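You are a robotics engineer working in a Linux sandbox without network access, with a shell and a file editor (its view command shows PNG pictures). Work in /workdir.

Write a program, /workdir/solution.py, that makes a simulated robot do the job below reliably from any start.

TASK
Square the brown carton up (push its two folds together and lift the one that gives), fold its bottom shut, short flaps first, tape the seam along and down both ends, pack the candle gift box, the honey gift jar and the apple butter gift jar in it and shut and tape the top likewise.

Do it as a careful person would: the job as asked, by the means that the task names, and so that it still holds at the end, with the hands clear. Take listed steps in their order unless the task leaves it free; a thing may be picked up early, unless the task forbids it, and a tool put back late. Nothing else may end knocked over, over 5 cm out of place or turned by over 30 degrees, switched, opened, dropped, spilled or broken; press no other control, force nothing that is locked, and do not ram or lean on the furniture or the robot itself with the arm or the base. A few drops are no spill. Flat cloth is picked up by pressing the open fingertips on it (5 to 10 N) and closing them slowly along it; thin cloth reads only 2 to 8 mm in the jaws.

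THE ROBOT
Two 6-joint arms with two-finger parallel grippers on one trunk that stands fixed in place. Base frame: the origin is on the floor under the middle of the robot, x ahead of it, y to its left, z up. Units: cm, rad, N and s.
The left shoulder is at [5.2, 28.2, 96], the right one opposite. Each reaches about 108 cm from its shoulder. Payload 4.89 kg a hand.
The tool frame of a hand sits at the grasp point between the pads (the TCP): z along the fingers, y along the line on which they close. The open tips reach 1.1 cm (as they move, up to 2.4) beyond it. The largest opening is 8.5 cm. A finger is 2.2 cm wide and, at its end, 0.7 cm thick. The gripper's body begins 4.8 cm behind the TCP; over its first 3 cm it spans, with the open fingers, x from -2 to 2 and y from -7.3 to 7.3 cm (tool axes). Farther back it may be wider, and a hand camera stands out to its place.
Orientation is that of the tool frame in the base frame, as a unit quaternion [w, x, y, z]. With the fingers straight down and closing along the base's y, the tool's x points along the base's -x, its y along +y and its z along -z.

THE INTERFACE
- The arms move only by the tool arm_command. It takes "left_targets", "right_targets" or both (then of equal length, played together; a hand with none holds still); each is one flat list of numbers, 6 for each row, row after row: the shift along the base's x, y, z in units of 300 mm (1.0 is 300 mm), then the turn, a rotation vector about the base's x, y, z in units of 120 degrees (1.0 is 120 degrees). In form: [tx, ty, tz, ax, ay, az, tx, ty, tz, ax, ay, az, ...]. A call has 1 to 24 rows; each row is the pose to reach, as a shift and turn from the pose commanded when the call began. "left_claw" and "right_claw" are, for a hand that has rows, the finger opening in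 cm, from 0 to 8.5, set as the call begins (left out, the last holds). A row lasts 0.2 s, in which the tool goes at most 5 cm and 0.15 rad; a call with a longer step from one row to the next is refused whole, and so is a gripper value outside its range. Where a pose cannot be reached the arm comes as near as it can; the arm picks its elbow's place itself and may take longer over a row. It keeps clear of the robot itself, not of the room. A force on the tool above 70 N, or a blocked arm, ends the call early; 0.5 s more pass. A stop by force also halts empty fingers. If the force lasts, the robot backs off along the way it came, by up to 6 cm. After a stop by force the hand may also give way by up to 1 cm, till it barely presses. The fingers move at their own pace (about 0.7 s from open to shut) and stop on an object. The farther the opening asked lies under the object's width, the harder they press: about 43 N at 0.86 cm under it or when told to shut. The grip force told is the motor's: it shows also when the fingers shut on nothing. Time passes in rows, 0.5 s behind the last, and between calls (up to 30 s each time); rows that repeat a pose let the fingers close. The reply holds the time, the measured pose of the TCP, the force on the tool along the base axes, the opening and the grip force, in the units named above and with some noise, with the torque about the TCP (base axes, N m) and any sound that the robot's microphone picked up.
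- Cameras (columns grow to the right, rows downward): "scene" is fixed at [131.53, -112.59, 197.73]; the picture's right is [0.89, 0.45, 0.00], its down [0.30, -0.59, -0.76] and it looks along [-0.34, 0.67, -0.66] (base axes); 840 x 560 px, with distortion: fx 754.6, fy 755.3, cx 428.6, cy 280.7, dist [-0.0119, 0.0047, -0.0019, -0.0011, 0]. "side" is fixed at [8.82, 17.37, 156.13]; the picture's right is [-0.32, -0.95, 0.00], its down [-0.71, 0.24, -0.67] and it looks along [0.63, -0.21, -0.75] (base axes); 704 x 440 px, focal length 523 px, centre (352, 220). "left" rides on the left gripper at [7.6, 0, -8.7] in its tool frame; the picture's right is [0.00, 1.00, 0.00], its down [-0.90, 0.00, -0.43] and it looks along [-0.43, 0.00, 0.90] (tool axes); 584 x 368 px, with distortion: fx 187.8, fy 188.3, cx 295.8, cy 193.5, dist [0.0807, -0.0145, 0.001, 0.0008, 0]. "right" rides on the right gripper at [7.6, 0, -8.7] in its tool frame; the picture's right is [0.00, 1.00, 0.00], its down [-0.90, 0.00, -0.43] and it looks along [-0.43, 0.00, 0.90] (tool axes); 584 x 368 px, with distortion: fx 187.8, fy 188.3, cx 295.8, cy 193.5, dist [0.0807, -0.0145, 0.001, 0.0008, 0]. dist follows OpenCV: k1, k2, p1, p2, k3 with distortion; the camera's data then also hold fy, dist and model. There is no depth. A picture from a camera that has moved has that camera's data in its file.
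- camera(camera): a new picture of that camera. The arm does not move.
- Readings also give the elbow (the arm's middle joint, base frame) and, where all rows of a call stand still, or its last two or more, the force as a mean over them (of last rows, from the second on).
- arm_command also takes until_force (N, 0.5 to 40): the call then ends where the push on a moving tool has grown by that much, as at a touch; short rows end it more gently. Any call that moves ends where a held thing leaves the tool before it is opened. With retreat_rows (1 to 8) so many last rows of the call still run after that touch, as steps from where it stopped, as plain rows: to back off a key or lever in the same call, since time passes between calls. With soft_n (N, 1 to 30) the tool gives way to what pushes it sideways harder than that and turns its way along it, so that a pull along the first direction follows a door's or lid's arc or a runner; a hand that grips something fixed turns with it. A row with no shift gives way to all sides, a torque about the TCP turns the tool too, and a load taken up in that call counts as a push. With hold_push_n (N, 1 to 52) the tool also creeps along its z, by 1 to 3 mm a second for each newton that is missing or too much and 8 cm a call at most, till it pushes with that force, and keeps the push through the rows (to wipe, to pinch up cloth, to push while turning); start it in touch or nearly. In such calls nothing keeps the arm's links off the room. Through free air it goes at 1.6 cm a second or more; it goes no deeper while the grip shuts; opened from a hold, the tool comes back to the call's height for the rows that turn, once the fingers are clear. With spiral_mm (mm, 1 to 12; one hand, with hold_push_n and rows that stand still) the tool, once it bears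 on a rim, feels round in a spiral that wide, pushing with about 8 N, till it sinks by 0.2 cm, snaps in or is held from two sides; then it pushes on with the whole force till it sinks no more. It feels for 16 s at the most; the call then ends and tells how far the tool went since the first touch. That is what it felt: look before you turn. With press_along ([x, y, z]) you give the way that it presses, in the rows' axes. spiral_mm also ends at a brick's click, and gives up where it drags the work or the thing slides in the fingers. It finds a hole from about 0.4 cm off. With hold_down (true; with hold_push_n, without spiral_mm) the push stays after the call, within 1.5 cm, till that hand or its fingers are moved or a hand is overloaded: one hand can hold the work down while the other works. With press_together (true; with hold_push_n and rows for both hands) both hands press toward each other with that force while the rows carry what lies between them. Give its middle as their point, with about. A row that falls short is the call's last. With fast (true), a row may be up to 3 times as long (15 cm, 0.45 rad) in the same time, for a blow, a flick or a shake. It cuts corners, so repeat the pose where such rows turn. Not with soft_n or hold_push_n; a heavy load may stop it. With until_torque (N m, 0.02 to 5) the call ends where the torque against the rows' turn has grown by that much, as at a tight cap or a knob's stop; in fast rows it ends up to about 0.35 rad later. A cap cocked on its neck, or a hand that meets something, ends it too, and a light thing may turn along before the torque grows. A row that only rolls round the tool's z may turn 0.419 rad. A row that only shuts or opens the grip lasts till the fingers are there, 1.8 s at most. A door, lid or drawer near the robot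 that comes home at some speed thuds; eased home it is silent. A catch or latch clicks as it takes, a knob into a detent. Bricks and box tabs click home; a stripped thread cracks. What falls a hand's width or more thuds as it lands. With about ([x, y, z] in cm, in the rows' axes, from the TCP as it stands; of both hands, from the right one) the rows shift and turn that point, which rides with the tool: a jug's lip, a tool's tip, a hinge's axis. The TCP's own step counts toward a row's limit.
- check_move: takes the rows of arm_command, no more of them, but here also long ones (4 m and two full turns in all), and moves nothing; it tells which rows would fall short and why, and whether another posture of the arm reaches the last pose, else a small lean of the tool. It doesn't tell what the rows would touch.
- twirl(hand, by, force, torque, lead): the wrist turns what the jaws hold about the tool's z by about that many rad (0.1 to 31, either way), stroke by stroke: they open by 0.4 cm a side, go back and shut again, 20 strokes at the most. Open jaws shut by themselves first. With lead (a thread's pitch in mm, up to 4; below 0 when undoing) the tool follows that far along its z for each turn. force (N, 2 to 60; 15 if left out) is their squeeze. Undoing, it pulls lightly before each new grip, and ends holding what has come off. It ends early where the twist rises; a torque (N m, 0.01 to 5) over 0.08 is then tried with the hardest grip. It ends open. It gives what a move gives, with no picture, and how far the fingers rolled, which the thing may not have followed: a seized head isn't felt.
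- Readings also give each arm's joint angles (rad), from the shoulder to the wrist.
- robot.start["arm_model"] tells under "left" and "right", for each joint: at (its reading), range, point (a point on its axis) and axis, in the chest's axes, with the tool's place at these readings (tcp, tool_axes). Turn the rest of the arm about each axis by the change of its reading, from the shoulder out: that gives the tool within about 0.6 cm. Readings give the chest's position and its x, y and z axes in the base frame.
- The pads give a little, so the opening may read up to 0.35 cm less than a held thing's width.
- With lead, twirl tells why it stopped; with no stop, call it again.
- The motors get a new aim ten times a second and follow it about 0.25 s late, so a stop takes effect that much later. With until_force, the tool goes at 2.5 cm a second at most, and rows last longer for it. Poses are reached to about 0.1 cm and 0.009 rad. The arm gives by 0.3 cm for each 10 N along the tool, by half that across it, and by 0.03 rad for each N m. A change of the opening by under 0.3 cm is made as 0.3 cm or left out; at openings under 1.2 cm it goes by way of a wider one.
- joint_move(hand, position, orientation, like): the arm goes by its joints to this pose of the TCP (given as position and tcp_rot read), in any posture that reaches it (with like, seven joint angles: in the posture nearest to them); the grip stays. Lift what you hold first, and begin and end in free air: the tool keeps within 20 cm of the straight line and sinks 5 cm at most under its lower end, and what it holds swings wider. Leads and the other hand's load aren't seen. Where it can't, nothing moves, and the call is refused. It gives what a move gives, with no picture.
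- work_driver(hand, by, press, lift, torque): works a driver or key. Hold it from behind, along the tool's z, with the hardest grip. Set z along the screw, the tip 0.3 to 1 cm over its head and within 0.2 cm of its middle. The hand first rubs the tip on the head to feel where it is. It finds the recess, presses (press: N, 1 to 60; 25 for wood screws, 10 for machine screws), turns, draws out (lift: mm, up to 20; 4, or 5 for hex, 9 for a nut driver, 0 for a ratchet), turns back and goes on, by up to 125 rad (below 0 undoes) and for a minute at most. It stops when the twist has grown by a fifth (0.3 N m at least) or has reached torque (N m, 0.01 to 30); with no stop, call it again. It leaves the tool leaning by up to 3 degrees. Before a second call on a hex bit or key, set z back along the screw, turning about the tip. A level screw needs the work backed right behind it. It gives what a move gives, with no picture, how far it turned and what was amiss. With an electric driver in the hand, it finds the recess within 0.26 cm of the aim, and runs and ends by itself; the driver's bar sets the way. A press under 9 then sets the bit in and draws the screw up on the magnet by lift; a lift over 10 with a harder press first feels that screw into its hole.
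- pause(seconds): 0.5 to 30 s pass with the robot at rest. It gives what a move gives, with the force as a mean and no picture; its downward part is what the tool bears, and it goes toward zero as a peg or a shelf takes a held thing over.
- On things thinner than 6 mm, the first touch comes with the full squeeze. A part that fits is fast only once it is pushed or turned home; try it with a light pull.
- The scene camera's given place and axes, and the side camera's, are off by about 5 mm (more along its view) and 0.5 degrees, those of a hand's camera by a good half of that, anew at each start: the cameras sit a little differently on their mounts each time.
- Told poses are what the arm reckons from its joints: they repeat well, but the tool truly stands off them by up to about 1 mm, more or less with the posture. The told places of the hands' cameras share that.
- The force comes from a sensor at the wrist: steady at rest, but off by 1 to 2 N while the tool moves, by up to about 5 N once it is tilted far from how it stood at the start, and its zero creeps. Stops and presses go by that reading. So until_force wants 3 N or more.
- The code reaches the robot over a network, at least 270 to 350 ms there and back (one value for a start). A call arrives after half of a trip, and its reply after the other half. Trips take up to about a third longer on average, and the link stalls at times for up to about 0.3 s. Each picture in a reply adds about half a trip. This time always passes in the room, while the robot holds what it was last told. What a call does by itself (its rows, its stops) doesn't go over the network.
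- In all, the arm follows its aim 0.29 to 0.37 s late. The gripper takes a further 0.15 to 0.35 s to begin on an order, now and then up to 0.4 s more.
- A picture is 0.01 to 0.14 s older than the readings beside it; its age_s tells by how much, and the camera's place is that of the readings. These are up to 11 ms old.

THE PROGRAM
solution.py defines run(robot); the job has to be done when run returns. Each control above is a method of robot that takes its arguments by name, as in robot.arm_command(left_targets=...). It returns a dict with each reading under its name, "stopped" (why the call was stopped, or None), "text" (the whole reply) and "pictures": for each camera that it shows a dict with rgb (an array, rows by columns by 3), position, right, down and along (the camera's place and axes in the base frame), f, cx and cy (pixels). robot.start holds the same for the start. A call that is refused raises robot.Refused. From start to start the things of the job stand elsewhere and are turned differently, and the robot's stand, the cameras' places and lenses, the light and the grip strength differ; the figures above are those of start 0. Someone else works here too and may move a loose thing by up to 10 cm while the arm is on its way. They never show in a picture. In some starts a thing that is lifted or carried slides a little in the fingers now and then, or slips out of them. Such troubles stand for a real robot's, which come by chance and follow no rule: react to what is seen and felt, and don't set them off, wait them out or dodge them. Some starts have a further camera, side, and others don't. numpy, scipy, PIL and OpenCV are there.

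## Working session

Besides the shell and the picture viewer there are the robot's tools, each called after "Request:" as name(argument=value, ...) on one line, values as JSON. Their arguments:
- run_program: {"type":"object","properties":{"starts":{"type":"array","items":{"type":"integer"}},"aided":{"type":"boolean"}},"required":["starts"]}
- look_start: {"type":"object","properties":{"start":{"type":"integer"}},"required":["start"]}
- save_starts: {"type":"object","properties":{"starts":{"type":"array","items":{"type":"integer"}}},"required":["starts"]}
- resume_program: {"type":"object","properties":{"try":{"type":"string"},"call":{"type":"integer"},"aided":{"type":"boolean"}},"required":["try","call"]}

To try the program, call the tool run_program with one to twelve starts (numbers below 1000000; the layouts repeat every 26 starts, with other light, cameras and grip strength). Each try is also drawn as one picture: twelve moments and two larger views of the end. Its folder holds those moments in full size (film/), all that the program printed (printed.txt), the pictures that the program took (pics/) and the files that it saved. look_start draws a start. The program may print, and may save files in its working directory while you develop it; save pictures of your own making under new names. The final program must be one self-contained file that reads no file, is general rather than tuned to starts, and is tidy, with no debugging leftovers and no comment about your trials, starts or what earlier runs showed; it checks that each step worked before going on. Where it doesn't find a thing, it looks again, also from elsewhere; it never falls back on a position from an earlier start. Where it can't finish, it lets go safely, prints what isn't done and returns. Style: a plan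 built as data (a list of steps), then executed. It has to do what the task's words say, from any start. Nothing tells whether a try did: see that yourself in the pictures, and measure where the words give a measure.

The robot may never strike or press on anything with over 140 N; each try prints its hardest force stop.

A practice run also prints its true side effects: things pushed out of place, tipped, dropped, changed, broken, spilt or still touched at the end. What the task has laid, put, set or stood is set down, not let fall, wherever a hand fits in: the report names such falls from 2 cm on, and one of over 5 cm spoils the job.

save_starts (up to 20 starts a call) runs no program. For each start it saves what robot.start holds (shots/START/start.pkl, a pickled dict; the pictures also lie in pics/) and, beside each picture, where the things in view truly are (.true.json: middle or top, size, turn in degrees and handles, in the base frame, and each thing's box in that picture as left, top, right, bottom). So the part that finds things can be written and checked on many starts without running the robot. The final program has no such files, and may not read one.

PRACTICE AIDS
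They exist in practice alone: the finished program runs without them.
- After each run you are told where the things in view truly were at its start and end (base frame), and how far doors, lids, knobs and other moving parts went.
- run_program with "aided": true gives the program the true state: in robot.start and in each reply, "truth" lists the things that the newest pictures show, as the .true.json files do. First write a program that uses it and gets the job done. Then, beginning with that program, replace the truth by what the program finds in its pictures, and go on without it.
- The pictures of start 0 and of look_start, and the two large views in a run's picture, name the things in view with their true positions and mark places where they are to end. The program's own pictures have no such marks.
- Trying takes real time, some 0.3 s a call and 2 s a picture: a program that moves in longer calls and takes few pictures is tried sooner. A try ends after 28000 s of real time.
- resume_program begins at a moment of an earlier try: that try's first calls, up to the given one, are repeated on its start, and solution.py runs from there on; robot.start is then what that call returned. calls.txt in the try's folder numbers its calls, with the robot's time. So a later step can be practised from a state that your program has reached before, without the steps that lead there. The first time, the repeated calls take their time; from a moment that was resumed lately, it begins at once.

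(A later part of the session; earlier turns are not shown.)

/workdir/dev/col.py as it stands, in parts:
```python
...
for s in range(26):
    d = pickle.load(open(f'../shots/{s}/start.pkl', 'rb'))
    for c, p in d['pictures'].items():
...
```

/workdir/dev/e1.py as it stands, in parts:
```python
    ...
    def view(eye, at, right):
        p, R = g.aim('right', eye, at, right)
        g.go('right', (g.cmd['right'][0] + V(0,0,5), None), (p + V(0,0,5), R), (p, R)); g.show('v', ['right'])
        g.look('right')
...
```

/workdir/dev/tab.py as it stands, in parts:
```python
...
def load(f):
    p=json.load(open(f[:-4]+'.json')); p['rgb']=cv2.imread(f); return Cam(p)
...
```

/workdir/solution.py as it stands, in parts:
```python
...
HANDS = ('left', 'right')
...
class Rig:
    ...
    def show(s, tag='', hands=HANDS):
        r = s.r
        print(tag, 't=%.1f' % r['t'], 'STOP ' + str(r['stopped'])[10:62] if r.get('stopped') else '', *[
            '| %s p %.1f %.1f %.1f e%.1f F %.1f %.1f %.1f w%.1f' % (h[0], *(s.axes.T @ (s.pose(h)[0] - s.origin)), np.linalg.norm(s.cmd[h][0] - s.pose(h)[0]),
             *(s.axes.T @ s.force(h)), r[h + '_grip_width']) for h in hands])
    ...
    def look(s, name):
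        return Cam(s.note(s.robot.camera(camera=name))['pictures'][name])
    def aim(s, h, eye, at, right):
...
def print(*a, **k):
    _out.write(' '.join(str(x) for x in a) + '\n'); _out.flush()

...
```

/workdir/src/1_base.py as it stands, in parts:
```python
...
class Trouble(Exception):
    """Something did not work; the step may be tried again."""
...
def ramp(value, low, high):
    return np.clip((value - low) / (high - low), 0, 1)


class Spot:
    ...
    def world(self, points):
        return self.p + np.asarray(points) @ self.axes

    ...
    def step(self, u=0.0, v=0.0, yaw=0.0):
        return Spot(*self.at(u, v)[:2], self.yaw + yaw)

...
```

```bash
cd /workdir/src; cat > 3_sight.py <<'E'
# ---------------------------------------------------------------- seeing

TABLE_COLOUR = vec(103, 114, 135)
Part = namedtuple('Part', 'look points')
Match = namedtuple('Match', 'spot extras score filled missing spilled')

# How much a pixel of each colour speaks for or against its belonging to a thing.
LOOKS = {
    'carton': {'card': 1, 'amber': 1, 'table': -1},
    'candles': {'green': 1, 'table': -1, 'card': -0.5, 'amber': -0.5, 'red': -0.5},
    'honey': {'amber': 1, 'table': -1, 'green': -0.5},
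    'apple butter': {'red': 1, 'table': -1, 'green': -0.5, 'card': -0.3},
    'red plastic': {'red': 1, 'table': -1, 'card': -0.5, 'amber': -0.3},
    'tape': {'amber': 1, 'table': -0.5, 'card': -0.5, 'red': 0.3},
}


def colour_classes(rgb):
    """For each colour that matters, how surely each pixel has it. The table top serves as the white balance."""
    pixels = rgb.astype(np.float32) + 4
    sample = pixels[::4, ::4].reshape(-1, 3)
    sample = sample[(sample[:, 2] > 1.1 * sample[:, 0]) & (sample[:, 1] > 40) & (sample[:, 1] < 215)]
    if len(sample) > 300:
        gain = TABLE_COLOUR / np.median(sample, axis=0)
        pixels *= np.clip(gain / gain[1], 0.9, 1.1).astype(np.float32)
    r, b = np.log(pixels[..., 0] / pixels[..., 1]), np.log(pixels[..., 2] / pixels[..., 1])
    lit = ramp(pixels.max(axis=2), 25, 50)
    red = ramp(r + 0.5 * np.minimum(b, 0), 0.22, 0.42) * lit
    amber = ramp(-b, 0.48, 0.64) * ramp(r, -0.08, -0.02) * (1 - red) * lit
    return {'red': red, 'amber': amber,
            'card': ramp(r - b, 0.2, 0.42) * ramp(r, 0.05, 0.13) * np.clip(1 - red - amber, 0, 1) * lit,
            'green': ramp(-r, 0.06, 0.16) * ramp(-b, -0.02, 0.1) * lit,
            'table': ramp(b - r, 0.0, 0.18) * ramp(b, 0.02, 0.08) * ramp(r, -0.27, -0.21) * ramp(-r, -0.08, 0.0) * lit,
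            'light': pixels.mean(axis=2)}


class View:
    """A picture, freed of its lens's distortion and sorted into colours."""

    def __init__(self, picture, bench, trust=1.0):
        self.eye, self.bench, self.trust = vec(*picture['position']), bench, trust
        self.axes = np.array([picture['right'], picture['down'], picture['along']], float)
        self.focal, self.centre = vec(picture['f'], picture.get('fy', picture['f'])), vec(picture['cx'], picture['cy'])
        lens = np.array([[self.focal[0], 0, self.centre[0]], [0, self.focal[1], self.centre[1]], [0, 0, 1]])
        rgb = cv2.undistort(np.ascontiguousarray(picture['rgb']), lens, vec(*picture.get('dist', [0] * 5)))
        self.colours, self.size, self.evidences = colour_classes(rgb), vec(*rgb.shape[1::-1]), {}

    def project(self, points):
        """Pixel places of points; those behind the camera land far outside the picture."""
        seen = (points - self.eye) @ self.axes.T
        return np.where(seen[..., 2:] > 1, seen[..., :2] / np.maximum(seen[..., 2:], 1) * self.focal + self.centre, -1e5)

    def on_level(self, pixels, z):
        """Where the rays through pixels meet a level plane; those that never do land far away."""
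        rays = ((pixels - self.centre) / self.focal) @ self.axes[:2] + self.axes[2]
        return self.eye + rays * ((z - self.eye[2]) / np.minimum(rays[..., 2:], -1e-3))

    def sample(self, colour, points):
        """One colour class, read at a grid of points."""
        pixels = self.project(points).astype(np.float32)
        return cv2.remap(self.colours[colour], pixels[..., 0], pixels[..., 1], cv2.INTER_LINEAR)

    def evidence(self, look):
        """Each pixel's vote. Brown counts for the carton only where the table, not the floor, lies behind it."""
        if look not in self.evidences:
            votes = sum(weight * self.colours[colour] for colour, weight in LOOKS[look].items())
            if look == 'carton':
                pixels = np.dstack(np.meshgrid(np.arange(self.size[0]), np.arange(self.size[1])))
                votes = np.where(self.bench.read(self.bench.plain, self.on_level(pixels, TABLE)), votes, np.minimum(votes, 0))
            self.evidences[look] = votes.astype(np.float32)
        return self.evidences[look]

    def outline(self, parts, border=2):
        """For each look of a shape: the pixels that it covers, and the votes there."""
        corners = [self.project(part.points) for part in parts]
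        if min(c.min() for c in corners) < -3000 or max(c.max() for c in corners) > 3000:
            return []
        low = np.maximum(np.vstack(corners).min(axis=0) - border, 0).astype(int)
        high = np.minimum(np.vstack(corners).max(axis=0) + border + 1, self.size).astype(int)
        if (high - low).min() < 4:
            return []
        masks = {}
        for part, points in zip(parts, corners):
            mask = masks.setdefault(part.look, np.zeros((high - low)[::-1], np.uint8))
            cv2.fillConvexPoly(mask, cv2.convexHull(np.round((points - low) * 16).astype(np.int32)), 255, cv2.LINE_AA, 4)
        return [(mask.astype(np.float32) / 255, self.evidence(look)[low[1]:high[1], low[0]:high[0]])
                for look, mask in masks.items()]

    def blobs(self, colour, z, least):
        """Where patches of a colour of at least this area would lie at height z."""
        _, _, stats, middles = cv2.connectedComponentsWithStats((self.colours[colour] > 0.5).astype(np.uint8))
        places = self.on_level(middles[1:], z)
        areas = stats[1:, cv2.CC_STAT_AREA] * ((places - self.eye) @ self.axes[2] / self.focal[0]) ** 2
        return [place for place, area in zip(places, areas) if least < area < 200]


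def placed(shape, spot, extras=()):
    return [Part(part.look, spot.world(part.points)) for part in shape(*extras)]


def fit(views, shape, spot, extras=(), bounds=(), stride=2.0, finest=0.06, turns=True):
    """Slides, turns and adjusts a shape until its outline lies best on what the views show."""
    areas = [sum(mask.sum() for mask, _ in view.outline(placed(shape, spot, extras))) for view in views]
    used = [(view, view.trust / area) for view, area in zip(views, areas) if area > 20]
    trust = sum(view.trust for view, _ in used)
    if not used:
        return Match(spot, extras, -1.0, 0.0, 1.0, 1.0)

    def score(state):
        parts = placed(shape, spot.step(*state[:3]), state[3:])
        return sum(weight * float((mask * votes).sum()) for view, weight in used for mask, votes in view.outline(parts)) / trust

    state = vec(0, 0, 0, *extras)
    limits = np.array([(-15, 15), (-15, 15), (-90, 90) if turns else (0, 0), *bounds])
    scales, best = vec(1, 1, 4, *[8] * len(extras)), score(state)
    while stride >= finest:
        before = best
        for index, sign in itertools.product(range(len(state)), (1, -1)):
            while True:
                trial = state.copy()
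                trial[index] += sign * stride * scales[index]
                value = score(trial) if limits[index, 0] <= trial[index] <= limits[index, 1] else -math.inf
                if value <= best + 1e-5:
                    break
                state, best = trial, value
        if best < before + 1e-3:
            stride /= 2
    spot, extras = spot.step(*state[:3]), tuple(state[3:])
    shares = np.average([agreement(view, placed(shape, spot, extras)) for view, _ in used], 0, [view.trust for view, _ in used])
    return Match(spot, extras, best, *shares)


def agreement(view, parts):
    """The shares of an outline that speak for it and against it, and how much of its colour lies just outside."""
    depth = (parts[0].points.mean(axis=0) - view.eye) @ view.axes[2]
    width = int(np.clip(1.5 * view.focal[0] / max(depth, 1), 3, 25))
    layers = view.outline(parts, width + 1)
    if not layers:
        return 0.0, 0.0, 0.0
    whole = np.maximum.reduce([mask for mask, _ in layers])
    rim = cv2.dilate(whole, np.ones((2 * width + 1,) * 2, np.uint8)) - cv2.dilate(whole, np.ones((3, 3), np.uint8))
    area = sum(mask.sum() for mask, _ in layers) + 1e-6
    return (sum((mask * np.maximum(votes, 0)).sum() for mask, votes in layers) / area,
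            sum((mask * np.maximum(-votes, 0)).sum() for mask, votes in layers) / area,
            (rim * np.maximum(layers[0][1], 0)).sum() / (rim.sum() + 1e-6))


def search(views, shape, seeds, **options):
    """The best fit from any of several first guesses."""
    rough = [fit(views, shape, seed, **{**options, 'finest': 0.9}) for seed in seeds]
    if not rough:
        return None
    best = max(rough, key=lambda match: match.filled - match.missing - match.spilled)
    return fit(views, shape, best.spot, **{**options, 'extras': best.extras, 'stride': 1.0})


# ---------------------------------------------------------------- the shapes of the things

def block(us, vs, zs):
    return np.array(list(itertools.product(us, vs, zs)), float)


def drum(u, v, radius, zs):
    return np.array([(u + radius * cos(a), v + radius * sin(a), z) for a in range(0, 360, 20) for z in zs])


FLAT_ENDS = (-HALF_LENGTH - 0.1, HALF_LENGTH + 2 * HALF_WIDTH + 0.1)
FLAT_MIDDLE = sum(FLAT_ENDS) / 2


def flat_shape():
    return [Part('carton', block(FLAT_ENDS, (-HALF_TUBE, HALF_TUBE), (0, 1.0)))]


def tube_shape(angle):
    """The carton lying on a long wall, its end walls at this angle to the table."""
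    base = block((-END, END), (-HALF_TUBE, HALF_TUBE), (0,))
    return [Part('carton', np.vstack([base, base + vec(2 * HALF_WIDTH * cos(angle), 0, 2 * HALF_WIDTH * sin(angle) + 2 * BOARD)]))]


def lying_shape():
    """The carton on its side, its bottom shut and away from the robot."""
    return [Part('carton', block((-END, END), (-HALF_TUBE, WALL / 2 + BOARD), (0, 2 * SIDE)))]


def standing_shape(hinge, short_left, short_right, long_near, long_far):
    """The carton standing, with the upper flaps hinged at this height and folded inward by these angles."""
    parts = [Part('carton', block((-END, END), (-SIDE, SIDE), (0.4, hinge)))]
    for sign, short, long in ((-1, short_left, long_near), (1, short_right, long_far)):
        parts.append(Part('carton', np.vstack([block((sign * (END - r * sin(short)),), (-7.3, 7.3), (hinge - 0.3 + r * cos(short),))
                                               for r in (0, FLAP)])))
        parts.append(Part('carton', np.vstack([block((-10.9, 10.9), (sign * (SIDE - r * sin(long)),), (hinge + r * cos(long),))
                                               for r in (0, FLAP)])))
    return parts


JAR_RADIUS, JAR_HEIGHT = 2.65, 6.0
JAR = drum(0, 0, JAR_RADIUS, (0.3, JAR_HEIGHT))
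JAR_ON_SIDE = JAR[:, ::-1] + vec(-JAR_HEIGHT / 2, 0, JAR_RADIUS)
CANDLE_BOX = block((-6, 6), (-2.4, 2.4), (0, 3.2))

# The tape gun lying on the table: u runs from the middle of its handle toward the roller.
GUN_AXIS_HEIGHT = 2.9
ROLL, ROLL_RADIUS = (12.7, 2.9), 5.65
GUN = [Part('red plastic', block((-6.2, 6.9), (-1.0, 1.0), (1.3, 4.5))),
       Part('red plastic', drum(*ROLL, 3.8, (5.3,))),
       Part('tape', drum(*ROLL, ROLL_RADIUS, (0.5, 5.3)))]
GUN_EXTENT = np.vstack([GUN[0].points, GUN[2].points, drum(23.35, -3.45, 1.5, (0, 5.8))])


def gun_shape():
    return GUN


E
cat > 4_bench.py <<'E'
# ---------------------------------------------------------------- the table and what stands on it

def disc(radius):
    return cv2.getStructuringElement(cv2.MORPH_ELLIPSE, (2 * round(radius) + 1,) * 2)


def depth_inside(mask):
    return cv2.distanceTransform(mask.astype(np.uint8), cv2.DIST_L2, 5)


class Bench:
    """A map of the table in cells of 1 cm, with the height of everything known to stand on it."""
    CORNER = vec(-40, -160)
    CELLS = np.dstack([*np.meshgrid(np.arange(230) + CORNER[0], np.arange(290) + CORNER[1]), np.full((290, 230), TABLE)])
    TALL = 28.0

    def __init__(self):
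        self.top = self.plain = np.zeros(self.CELLS.shape[:2], bool)
        self.inset = self.bare = np.zeros(self.top.shape, np.float32)
        self.ground = np.zeros(self.top.shape, np.float32)
        self.things, self.roofs = {}, {}

    def read(self, layer, points):
        cells = np.clip(np.round(points[..., :2] - self.CORNER), 0, vec(*layer.shape[::-1]) - 1).astype(int)
        return layer[cells[..., 1], cells[..., 0]]

    def footprint(self, points):
        mask = np.zeros(self.top.shape, np.uint8)
        cv2.fillConvexPoly(mask, cv2.convexHull(np.round(points[:, :2] - self.CORNER).astype(np.int32)), 1)
        return mask.astype(bool)

    def find_top(self, views):
        """Takes the outline of the table from the largest stretch of its colour."""
        self.bare = sum(view.trust * view.sample('table', self.CELLS) for view in views)
        brown = sum(view.trust * (view.sample('card', self.CELLS) + view.sample('red', self.CELLS)) for view in views)
        seen = cv2.morphologyEx((self.bare > np.maximum(0.25, 0.6 * brown)).astype(np.uint8), cv2.MORPH_OPEN, disc(2))
        count, labels, stats, _ = cv2.connectedComponentsWithStats(seen)
        if count < 2 or stats[1:, cv2.CC_STAT_AREA].max() < 1500:
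            raise Trouble('the table is not in sight')
        self.top = self.footprint(self.CELLS[labels == 1 + stats[1:, cv2.CC_STAT_AREA].argmax()])
        self.inset = depth_inside(self.top) - depth_inside(~self.top)
        self.plain = self.inset > 1

    def find_obstacles(self):
        """Whatever hides the table and is none of the job's things counts as tall, and so does all behind the table."""
        hidden = (self.inset > 1) & (self.bare < 0.25)
        for points in self.things.values():
            hidden &= depth_inside(~self.footprint(points)) > 4
        hidden = cv2.morphologyEx(hidden.astype(np.uint8), cv2.MORPH_OPEN, disc(2)) > 0
        behind = np.any([self.read(self.top, self.CELLS * share) for share in np.linspace(0.3, 1, 36)], axis=0) & (self.inset <= 1)
        blocked = hidden | (cv2.morphologyEx(behind.astype(np.uint8), cv2.MORPH_OPEN, disc(3)) > 0)
        self.plain = (self.inset > 1) & (depth_inside(~hidden) > 1)
        self.ground = np.where(blocked, np.minimum(2 + 2 * depth_inside(blocked), self.TALL), np.where(self.inset > -3, 0, -40))
        self.roofs = {}

    def note(self, name, points):
        """Keeps where a thing is, by points that span it; with no points, forgets it."""
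        self.things.pop(name, None)
        if points is not None:
            self.things[name] = points
        self.roofs = {}

    def heights(self, without=()):
        heights = self.ground.astype(np.float32)
        for name, points in self.things.items():
            if name not in without:
                heights[self.footprint(points)] = points[:, 2].max() - TABLE
        return heights

    def headroom(self, balls, without=()):
        """The least room between these balls and anything under or beside them."""
        if without not in self.roofs:
            heights = self.heights(without)
            self.roofs[without] = np.array([cv2.dilate(heights, disc(radius)) for radius in range(0, 13, 2)])
        radii = np.arange(0, 13, 2)[:, None]
        roofs = np.array([self.read(roof, balls) for roof in self.roofs[without]])
        above = balls[:, 2] - TABLE - roofs
        distance = np.hypot(np.maximum(radii - 1, 0), np.maximum(above, 0)) + np.minimum(above, 0) * (radii == 0)
        return float((distance.min(axis=0) - balls[:, 3]).min())


E
cat > /workdir/dev/b.sh <<'E'
#!/bin/bash
# b.sh [extra dev files] -> solution.py and tmp/sol.py
cd /workdir; cat src/[0-9]*.py > tmp/sol.py; cat tmp/sol.py > solution.py; for f in "$@"; do cat dev/$f >> solution.py; done
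E
chmod +x /workdir/dev/b.sh; /workdir/dev/b.sh; cd /workdir/tmp; cat > t1.py <<'E'
from sol import *
import pickle,time
ims=[]
for s in range(26):
    d=pickle.load(open(f'../shots/{s}/start.pkl','rb')); b=Bench()
    t=time.time(); views=[View(p,b,1.0 if c in HANDS else 0.5) for c,p in d['pictures'].items()]
    b.find_top(views)
    im=np.dstack([np.clip(b.bare,0,1)*255, sum(v.trust*v.sample('card',b.CELLS) for v in views)*80, b.top*120]).clip(0,255).astype(np.uint8)[40:250,50:200][::-1].copy()
    cv2.putText(im,str(s),(5,15),0,0.5,(255,255,255)); ims.append(im)
print(time.time()-t)
ims+=[ims[0]*0]
cv2.imwrite('a.png',cv2.resize(np.vstack([np.hstack(ims[i:i+9]) for i in range(0,27,9)]),None,fx=1.3,fy=1.3))
E
python3 t1.py
```

```text
0.16078901290893555
```

View /workdir/tmp/a.png

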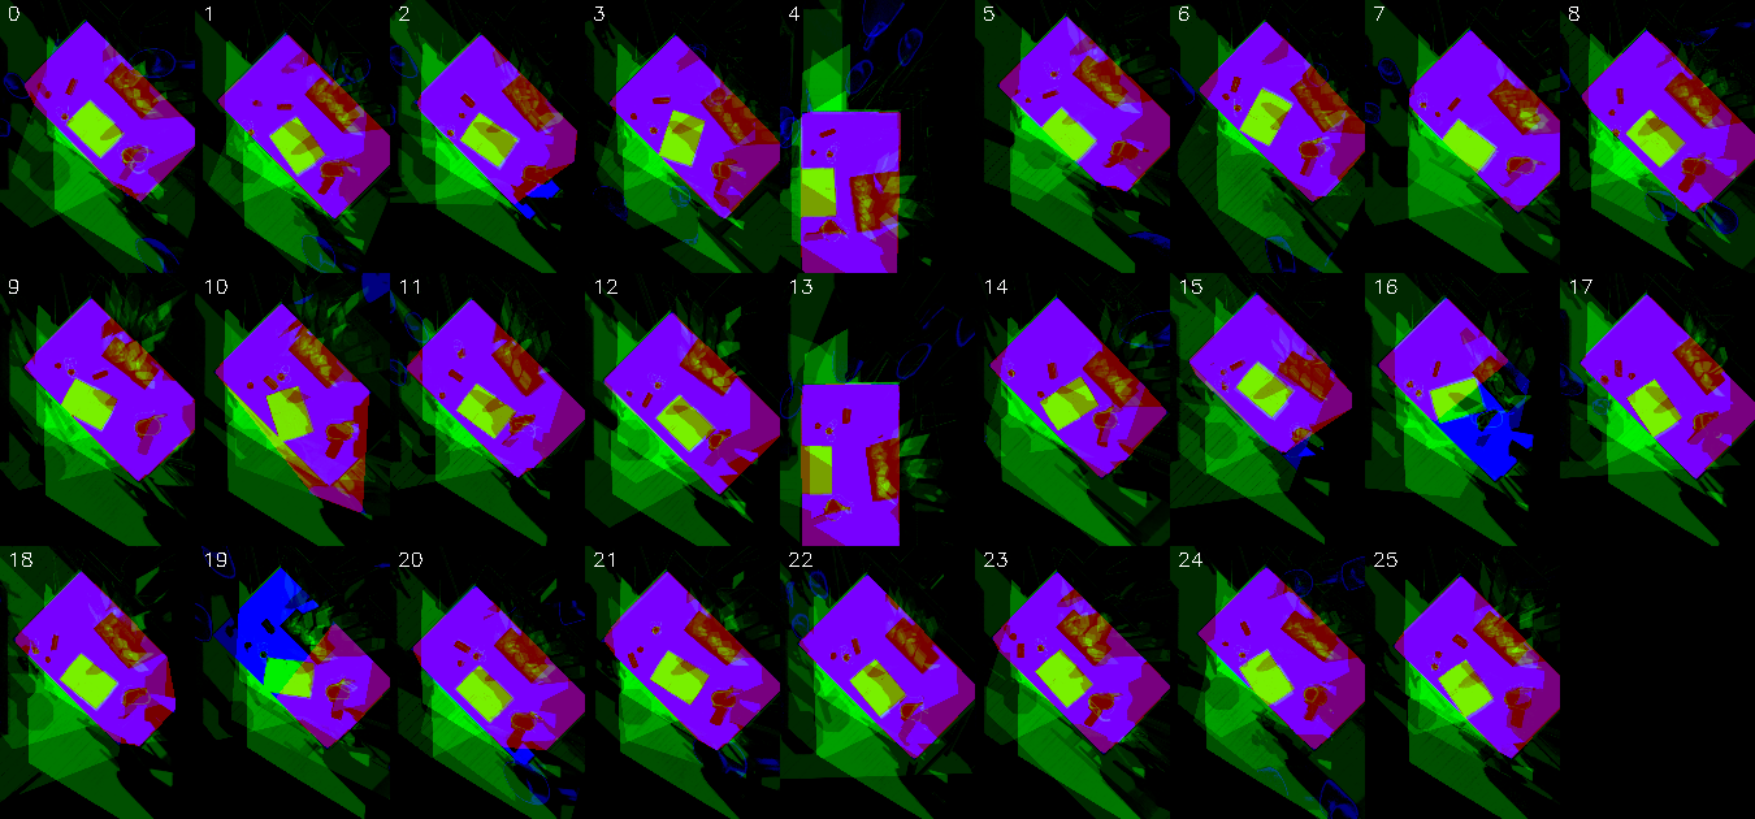

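```bash
cd /workdir; ls; ls src dev tmp; cat src/1_base.py src/2_arms.py
```

```text
dev
pics
runs
shots
solution.py
src
start0
tmp
dev:
b.sh
col.py
crop.py
dbg.py
e1.py
e10.py
e11.py
e12.py
e13.py
e14.py
e15.py
e16.py
e17.py
e18.py
e19.py
e2.py
e20.py
e21.py
e22.py
e23.py
e24.py
e3.py
e4.py
e5.py
e6.py
e7.py
e8.py
e9.py
fl.py
geo.py
gun.py
gunlist.py
kin.py
lg.sh
lib.sh
mk.sh
ortho_all.py
rig.py
sheet.py
st.py
t.py
tab.py

src:
1_base.py
2_arms.py
3_sight.py
4_bench.py

tmp:
a.png
lib.py
m0.png
m12.png
m18.png
m24.png
m6.png
sol.py
t1.py
x1.py
"""Makes up a flat carton, tapes its bottom, packs three gifts in it and tapes its top.

Lengths are in cm and forces in N. Angles are in degrees, but for joint angles and the size of rows (rad).
"""
import itertools
import math
import re
from collections import namedtuple
from functools import partial

import cv2
import numpy as np
from scipy.spatial.transform import Rotation

HANDS = ('left', 'right')
UP = np.array([0.0, 0.0, 1.0])
TABLE = 74.0

# The carton: half its inside length and width, the height of its walls, the length of its flaps, its board.
HALF_LENGTH, HALF_WIDTH, WALL, FLAP, BOARD = 11.0, 7.5, 11.1, 7.5, 0.35
HALF_TUBE = WALL / 2 + FLAP
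END = HALF_LENGTH + BOARD
SIDE = HALF_WIDTH + BOARD


class Trouble(Exception):
    """Something did not work; the step may be tried again."""


class Slipped(Trouble):
    """What a hand held has moved in its fingers or left them."""


# ---------------------------------------------------------------- geometry

Pose = namedtuple('Pose', 'p R')


def vec(*parts):
    return np.array(parts, float)


def norm(v):
    return float(np.linalg.norm(v))


def unit(v):
    return v / norm(v)


def cos(angle):
    return math.cos(math.radians(angle))


def sin(angle):
    return math.sin(math.radians(angle))


def wrap(angle, period=360.0):
    return (angle + period / 2) % period - period / 2


def heading(yaw):
    return vec(cos(yaw), sin(yaw), 0)


def bearing(v):
    return math.degrees(math.atan2(v[1], v[0]))


def cross(a, b):
    return vec(a[1] * b[2] - a[2] * b[1], a[2] * b[0] - a[0] * b[2], a[0] * b[1] - a[1] * b[0])


def spin(axis, angle):
    return Rotation.from_rotvec(axis * math.radians(angle)).as_matrix()


def twist(before, after):
    """The rotation vector that takes one orientation to the other."""
    return Rotation.from_matrix(after @ before.T).as_rotvec()


def frame(z, x):
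    """The orientation with this z axis and its x axis as near to x as can be."""
    z = unit(z)
    x = unit(x - z * (x @ z))
    return np.column_stack([x, cross(z, x), z])


def moved(pose, shift):
    return Pose(pose.p + shift, pose.R)


def lifted(poses, height):
    return {hand: moved(pose, UP * height) for hand, pose in poses.items()}


def ramp(value, low, high):
    return np.clip((value - low) / (high - low), 0, 1)


class Spot:
    """A place on the table with a heading: u runs along it, v to its left."""

    def __init__(self, x, y, yaw=0.0):
        self.p, self.yaw = vec(x, y, TABLE), yaw
        self.u, self.v = heading(yaw), heading(yaw + 90)
        self.axes = np.array([self.u, self.v, UP])

    def at(self, u=0.0, v=0.0, z=0.0):
        return self.p + vec(u, v, z) @ self.axes

    def world(self, points):
        return self.p + np.asarray(points) @ self.axes

    def local(self, points):
        return (points - self.p) @ self.axes.T

    def step(self, u=0.0, v=0.0, yaw=0.0):
        return Spot(*self.at(u, v)[:2], self.yaw + yaw)

    def toward(self, other, share):
        return Spot(*(self.p + (other.p - self.p) * share)[:2], self.yaw + wrap(other.yaw - self.yaw) * share)

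    def near(self, other, distance, angle=180.0):
        return norm(other.p - self.p) <= distance and abs(wrap(other.yaw - self.yaw)) <= angle


# ---------------------------------------------------------------- a model of the arms

SHOULDER = vec(6, -42, 96)
UPPER_ARM, FOREARM, WRIST_ASIDE, WRIST_AHEAD, TOOL = 42.5, 39.2, 13.4, 10.0, 24.2
JOINT_RANGE = np.array([[-2.96, 2.96], [-1.65, 1.95], [-1.0, 2.86], [-1.15, 4.76], [0.15, 2.96], [-3.05, 3.05]])
MIRROR = {'right': np.eye(3), 'left': np.diag([1.0, -1.0, 1.0])}
EYE = vec(7.6, 0, -8.7)
HAND_BALLS = np.array([(0, 0, -25.7, 4.5), (0, 0, -20, 4.3), (0, 0, -15, 4.0), (0, 0, -11, 4.0), (7.8, 0, -9.5, 2.6),
                       (-4, 0, -10, 2.6), (0, 4.5, -5.5, 2.6), (0, -4.5, -5.5, 2.6), (0, 3, 0, 2.0), (0, -3, 0, 2.0)])


def tip_reach(opening):
    """How far the fingertips stand beyond the TCP."""
    return float(np.interp(opening, [0, 3, 5, 7, 8.5], [2.4, 2.3, 2.05, 1.6, 1.1]))


def touching(point, normal, R, opening):
    """The pose in which the fingertips just touch a surface at this point."""
    facing = R.T @ normal
    clear = 1.1 * abs(facing[0]) + (opening / 2 + 0.7) * abs(facing[1])
    return Pose(point - R[:, 2] * tip_reach(opening) + normal * clear, R)


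def joints(hand, pose):
    """The joint angles for a pose (the left arm as the right one's mirror image) and the room left, in cm."""
    mirror = MIRROR[hand]
    x, z = mirror @ pose.R[:, 0], mirror @ pose.R[:, 2]
    wrist = mirror @ pose.p - TOOL * z - SHOULDER
    pan = math.atan2(wrist[1], wrist[0]) - math.asin(min(1.0, WRIST_ASIDE / math.hypot(wrist[0], wrist[1])))
    ahead, aside = vec(math.cos(pan), math.sin(pan), 0), vec(-math.sin(pan), math.cos(pan), 0)
    pitch = math.atan2(-(z @ ahead), -z[2])
    link = ahead * math.cos(pitch) - UP * math.sin(pitch)
    out, high = (wrist - WRIST_AHEAD * link) @ ahead, wrist[2] - WRIST_AHEAD * link[2]
    span = math.hypot(out, high)
    elbow = math.acos(max(-1.0, min(1.0, (span ** 2 - UPPER_ARM ** 2 - FOREARM ** 2) / (2 * UPPER_ARM * FOREARM))))
    lift = math.atan2(out, high) - math.atan2(FOREARM * math.sin(elbow), UPPER_ARM + FOREARM * math.cos(elbow))
    q = vec(pan, lift, elbow, (lift + elbow - pitch + 1.33) % math.tau - 1.33,
            math.acos(max(-1.0, min(1.0, z @ aside))), math.atan2(cross(x, link) @ z, -link @ x))
    to_limit = min((q - JOINT_RANGE[:, 0]).min(), (JOINT_RANGE[:, 1] - q).min())
    return q, min(UPPER_ARM + FOREARM - span, 25 * to_limit)


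def room(hand, *poses):
    return min(joints(hand, pose)[1] for pose in poses)


def body(hand, q, load=()):
    """The tool's pose at these joint angles, and balls (x, y, z, radius) that cover the arm, hand and load."""
    ahead, aside = vec(math.cos(q[0]), math.sin(q[0]), 0), vec(-math.sin(q[0]), math.cos(q[0]), 0)
    pitch = q[1] + q[2] - q[3]
    link = ahead * math.cos(pitch) - UP * math.sin(pitch)
    elbow = SHOULDER + UPPER_ARM * (ahead * math.sin(q[1]) + UP * math.cos(q[1]))
    wrist = elbow + FOREARM * (ahead * math.sin(q[1] + q[2]) + UP * math.cos(q[1] + q[2]))
    z = aside * math.cos(q[4]) - math.sin(q[4]) * (ahead * math.sin(pitch) + UP * math.cos(pitch))
    x = -link * math.cos(q[5]) - cross(z, link) * math.sin(q[5])
    mirror = MIRROR[hand]
    pose = Pose(mirror @ (wrist + WRIST_AHEAD * link + WRIST_ASIDE * aside + TOOL * z), frame(mirror @ z, mirror @ x))
    arm = [(*(SHOULDER + (elbow - SHOULDER) * k + 13.8 * aside), 6.2) for k in (0.5, 0.75, 1.0)]
    arm += [(*(elbow + k * aside), 6.2) for k in (0, 6)]
    arm += [(*(elbow + (wrist - elbow) * k + 0.7 * aside), 4.5) for k in (0.2, 0.36, 0.52, 0.68, 0.84)]
    arm += [(*(wrist + k * aside), 4.5) for k in (-1.5, 4, 9)]
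    arm += [(*(wrist + WRIST_ASIDE * aside + k * link), 4.5) for k in (-1.5, 4)]
    arm, tool = np.array(arm), np.array([*HAND_BALLS, *load])
    arm[:, :3] = arm[:, :3] @ mirror
    tool[:, :3] = pose.p + tool[:, :3] @ pose.R.T
    return pose, np.vstack([arm, tool])


def arm_gap(one, other):
    """The room between two arms' balls, beyond what the robot keeps free by itself."""
    distance = np.linalg.norm(one[:, None, :3] - other[None, :, :3], axis=2)
    return float((distance - one[:, None, 3] - other[None, :, 3]).min()) - 3.0


def within_reach(hand, pose):
    """The pose, drawn in toward the shoulder as far as is needed to reach it."""
    inward = unit((MIRROR[hand] @ SHOULDER - pose.p) * vec(1, 1, 0))
    for distance in range(0, 40, 2):
        if joints(hand, moved(pose, inward * distance))[0][2] > 0.35:
            break
    return moved(pose, inward * distance)


def outward(hand, point):
    """The level direction in which this arm points when it reaches for the point."""
    offset = MIRROR[hand] @ point - SHOULDER
    return MIRROR[hand] @ heading(bearing(offset) - math.degrees(math.asin(min(1.0, WRIST_ASIDE / norm(offset[:2])))))


def leaning(direction, tilt):
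    """Fingers down but tilted toward a direction, with the camera on the opposite side."""
    return frame(direction * sin(tilt) - UP * cos(tilt), -direction * cos(tilt) - UP * sin(tilt))


def overlook(hand, point, distance):
    """A pose from which the hand's camera sees the point from above, clear of the fingers."""
    direction = outward(hand, point)
    for tilt in range(0, 51, 5):
        R = leaning(direction, tilt)
        pose = Pose(point - (R[:, 2] - 0.1 * R[:, 0]) * distance - R @ EYE, R)
        if room(hand, pose) > 2:
            break
    return within_reach(hand, pose)


# ---------------------------------------------------------------- moving the arms

def between(start, goal, count):
    turn = twist(start.R, goal.R)
    return [Pose(start.p + (goal.p - start.p) * k / count, Rotation.from_rotvec(turn * k / count).as_matrix() @ start.R)
            for k in range(1, count + 1)]


def rows_needed(start, goal, step, turn):
    return max(1, math.ceil(norm(goal.p - start.p) / step - 1e-6), math.ceil(norm(twist(start.R, goal.R)) / turn - 1e-6))


class Arms:
    """Both arms, with the poses that they were last told to take."""

    def __init__(self, robot, bench):
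        self.robot, self.bench, self.reply = robot, bench, robot.start
        self.aim = {hand: self.pose(hand) for hand in HANDS}
        self.load = {hand: () for hand in HANDS}
        self.heard = ''

    def pose(self, hand):
        w, x, y, z = self.reply[hand + '_tcp_rot']
        return Pose(vec(*self.reply[hand + '_position']), Rotation.from_quat([x, y, z, w]).as_matrix())

    def force(self, hand):
        return vec(*self.reply[hand + '_contact_force'])

    def opening(self, hand):
        return self.reply[hand + '_grip_width']

    def take_reply(self, reply):
        self.reply = reply
        self.heard += ' '.join(re.findall(r'heard:.*', reply['text']))
        for hand in HANDS:
            if len(self.load[hand]) and self.opening(hand) < 1.2:
                self.load[hand] = ()
                self.aim[hand] = self.pose(hand)
                raise Slipped(f'the {hand} hand lost what it held')

    def wait(self, seconds):
        self.take_reply(self.robot.pause(seconds=seconds))

    def play(self, paths, claws=None, until=None):
        """Plays rows of poses, as many for each hand. Tells whether a touch of `until` newtons ended them."""
        count, done = len(next(iter(paths.values()))), 0
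        extras = {hand + '_claw': float(opening) for hand, opening in (claws or {}).items()}
        while done < count:
            call = dict(extras, until_force=until) if until else dict(extras)
            for hand, path in paths.items():
                start = self.aim[hand]
                call[hand + '_targets'] = [float(x) for pose in path[done:done + 24]
                                           for x in (*(pose.p - start.p) / 30, *twist(start.R, pose.R) * 3 / math.tau)]
            try:
                reply = self.robot.arm_command(**call)
            except self.robot.Refused as refusal:
                raise Trouble(f'a move was refused: {refusal}')
            self.reply, extras = reply, {}
            stopped, short = reply['stopped'], 'out of reach' in reply['text']
            for hand, path in paths.items():
                self.aim[hand] = self.pose(hand) if stopped or short else path[done:done + 24][-1]
            self.take_reply(reply)
            if stopped and until and 'force on the tool changed' in stopped:
                return True
            if stopped and 'left the tool' not in stopped:
                raise Trouble(f'an arm was stopped: {stopped}')
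            if stopped:
                done += max(int(re.search(r'row (\d+)', stopped)[1]) - 1, 0)
            else:
                done += 24
                if short and any(norm(self.aim[hand].p - path[:done][-1].p) > 0.7 for hand, path in paths.items()):
                    raise Trouble('a pose was out of reach')
        return False

    def move(self, *stations, step=3.0, turn=0.12, claws=None, until=None):
        """Goes on straight lines through stations, each of which gives a pose for one hand or for both."""
        last = {hand: self.aim[hand] for hand in stations[0]}
        paths = {hand: [] for hand in last}
        for station in stations:
            count = max(rows_needed(last[hand], station[hand], step, turn) for hand in last)
            for hand in last:
                paths[hand] += between(last[hand], station[hand], count)
            last = station
        return self.play(paths, claws, until)

    def shift(self, hand, by, **options):
        return self.move({hand: moved(self.aim[hand], by)}, **options)

    def feel(self, hand, by, force=4.0):
        """Goes slowly until the hand touches something, and tells where that was."""
        if not self.shift(hand, by, step=0.3, until=force):
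            raise Trouble(f'the {hand} hand did not meet what it felt for')
        return self.aim[hand].p

    def approach(self, *stations):
        """Goes where nothing should be in the way, and stops if something is."""
        if self.move(*stations, step=0.5, turn=0.04, until=7.0):
            raise Trouble('a hand met something on its way')

    def grip(self, hand, opening):
        self.play({hand: [self.aim[hand]] * 3}, {hand: opening})
        return self.opening(hand)

    def route(self, goals, level, order):
        """Joint angles, row by row, that lead to the goals by way of the given height."""
        now = {hand: joints(hand, self.aim[hand])[0] for hand in HANDS}
        legs = {}
        for hand, goal in goals.items():
            high = [within_reach(hand, moved(pose, UP * (level - pose.p[2]))) if pose.p[2] < level else pose
                    for pose in (self.aim[hand], goal)]
            legs[hand] = [joints(hand, pose)[0] for pose in (*high, goal)]
        steps = [(0, HANDS)] + [(1, hands) for hands in order] + [(2, HANDS)]
        rows = []
        for leg, hands in steps:
            target = {hand: legs[hand][leg] if hand in hands and hand in goals else now[hand] for hand in HANDS}
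            count = math.ceil(max(np.abs((target[hand] - now[hand]) * (3, 2.5, 1.5, 1, 1, 0.8)).max() for hand in HANDS) / 0.1)
            rows += [{hand: now[hand] + (target[hand] - now[hand]) * k / count for hand in HANDS} for k in range(1, count + 1)]
            now = target
        return rows

    def clearance(self, row, hands):
        balls = {hand: body(hand, row[hand], self.load[hand])[1] for hand in HANDS}
        return min(arm_gap(*balls.values()), *(self.bench.headroom(balls[hand]) for hand in hands))

    def travel(self, goals, claws=None):
        """Takes one hand or both to poses in free air, round the other arm and over what is on the table."""
        if min(room(hand, goal) for hand, goal in goals.items()) < 0:
            raise Trouble('a pose is out of reach')
        for hand in goals:
            self.aim[hand] = self.pose(hand)
        ends = [{hand: joints(hand, poses.get(hand, self.aim[hand]))[0] for hand in HANDS} for poses in ({}, goals)]
        wanted = min(3.0, *(self.clearance(row, goals) - 0.3 for row in ends))
        orders = [[HANDS], [['left'], ['right']], [['right'], ['left']]] if len(goals) == 2 else [[HANDS]]
        best = -math.inf, None
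        for level, order in itertools.product((0, 14, 22, 30, 38, 46), orders):
            rows = self.route(goals, TABLE + level, order)
            clear = min((self.clearance(row, goals) for row in rows[::2]), default=wanted)
            best = max(best, (clear, rows), key=lambda choice: choice[0])
            if clear >= wanted:
                break
        if best[0] < min(wanted, 0.0) - 2.0:
            raise Trouble('there is no free way for the arms')
        self.move(*({hand: body(hand, row[hand])[0] for hand in goals} for row in best[1][:-1]), goals,
                  step=4.5, turn=0.14, claws=claws)
```

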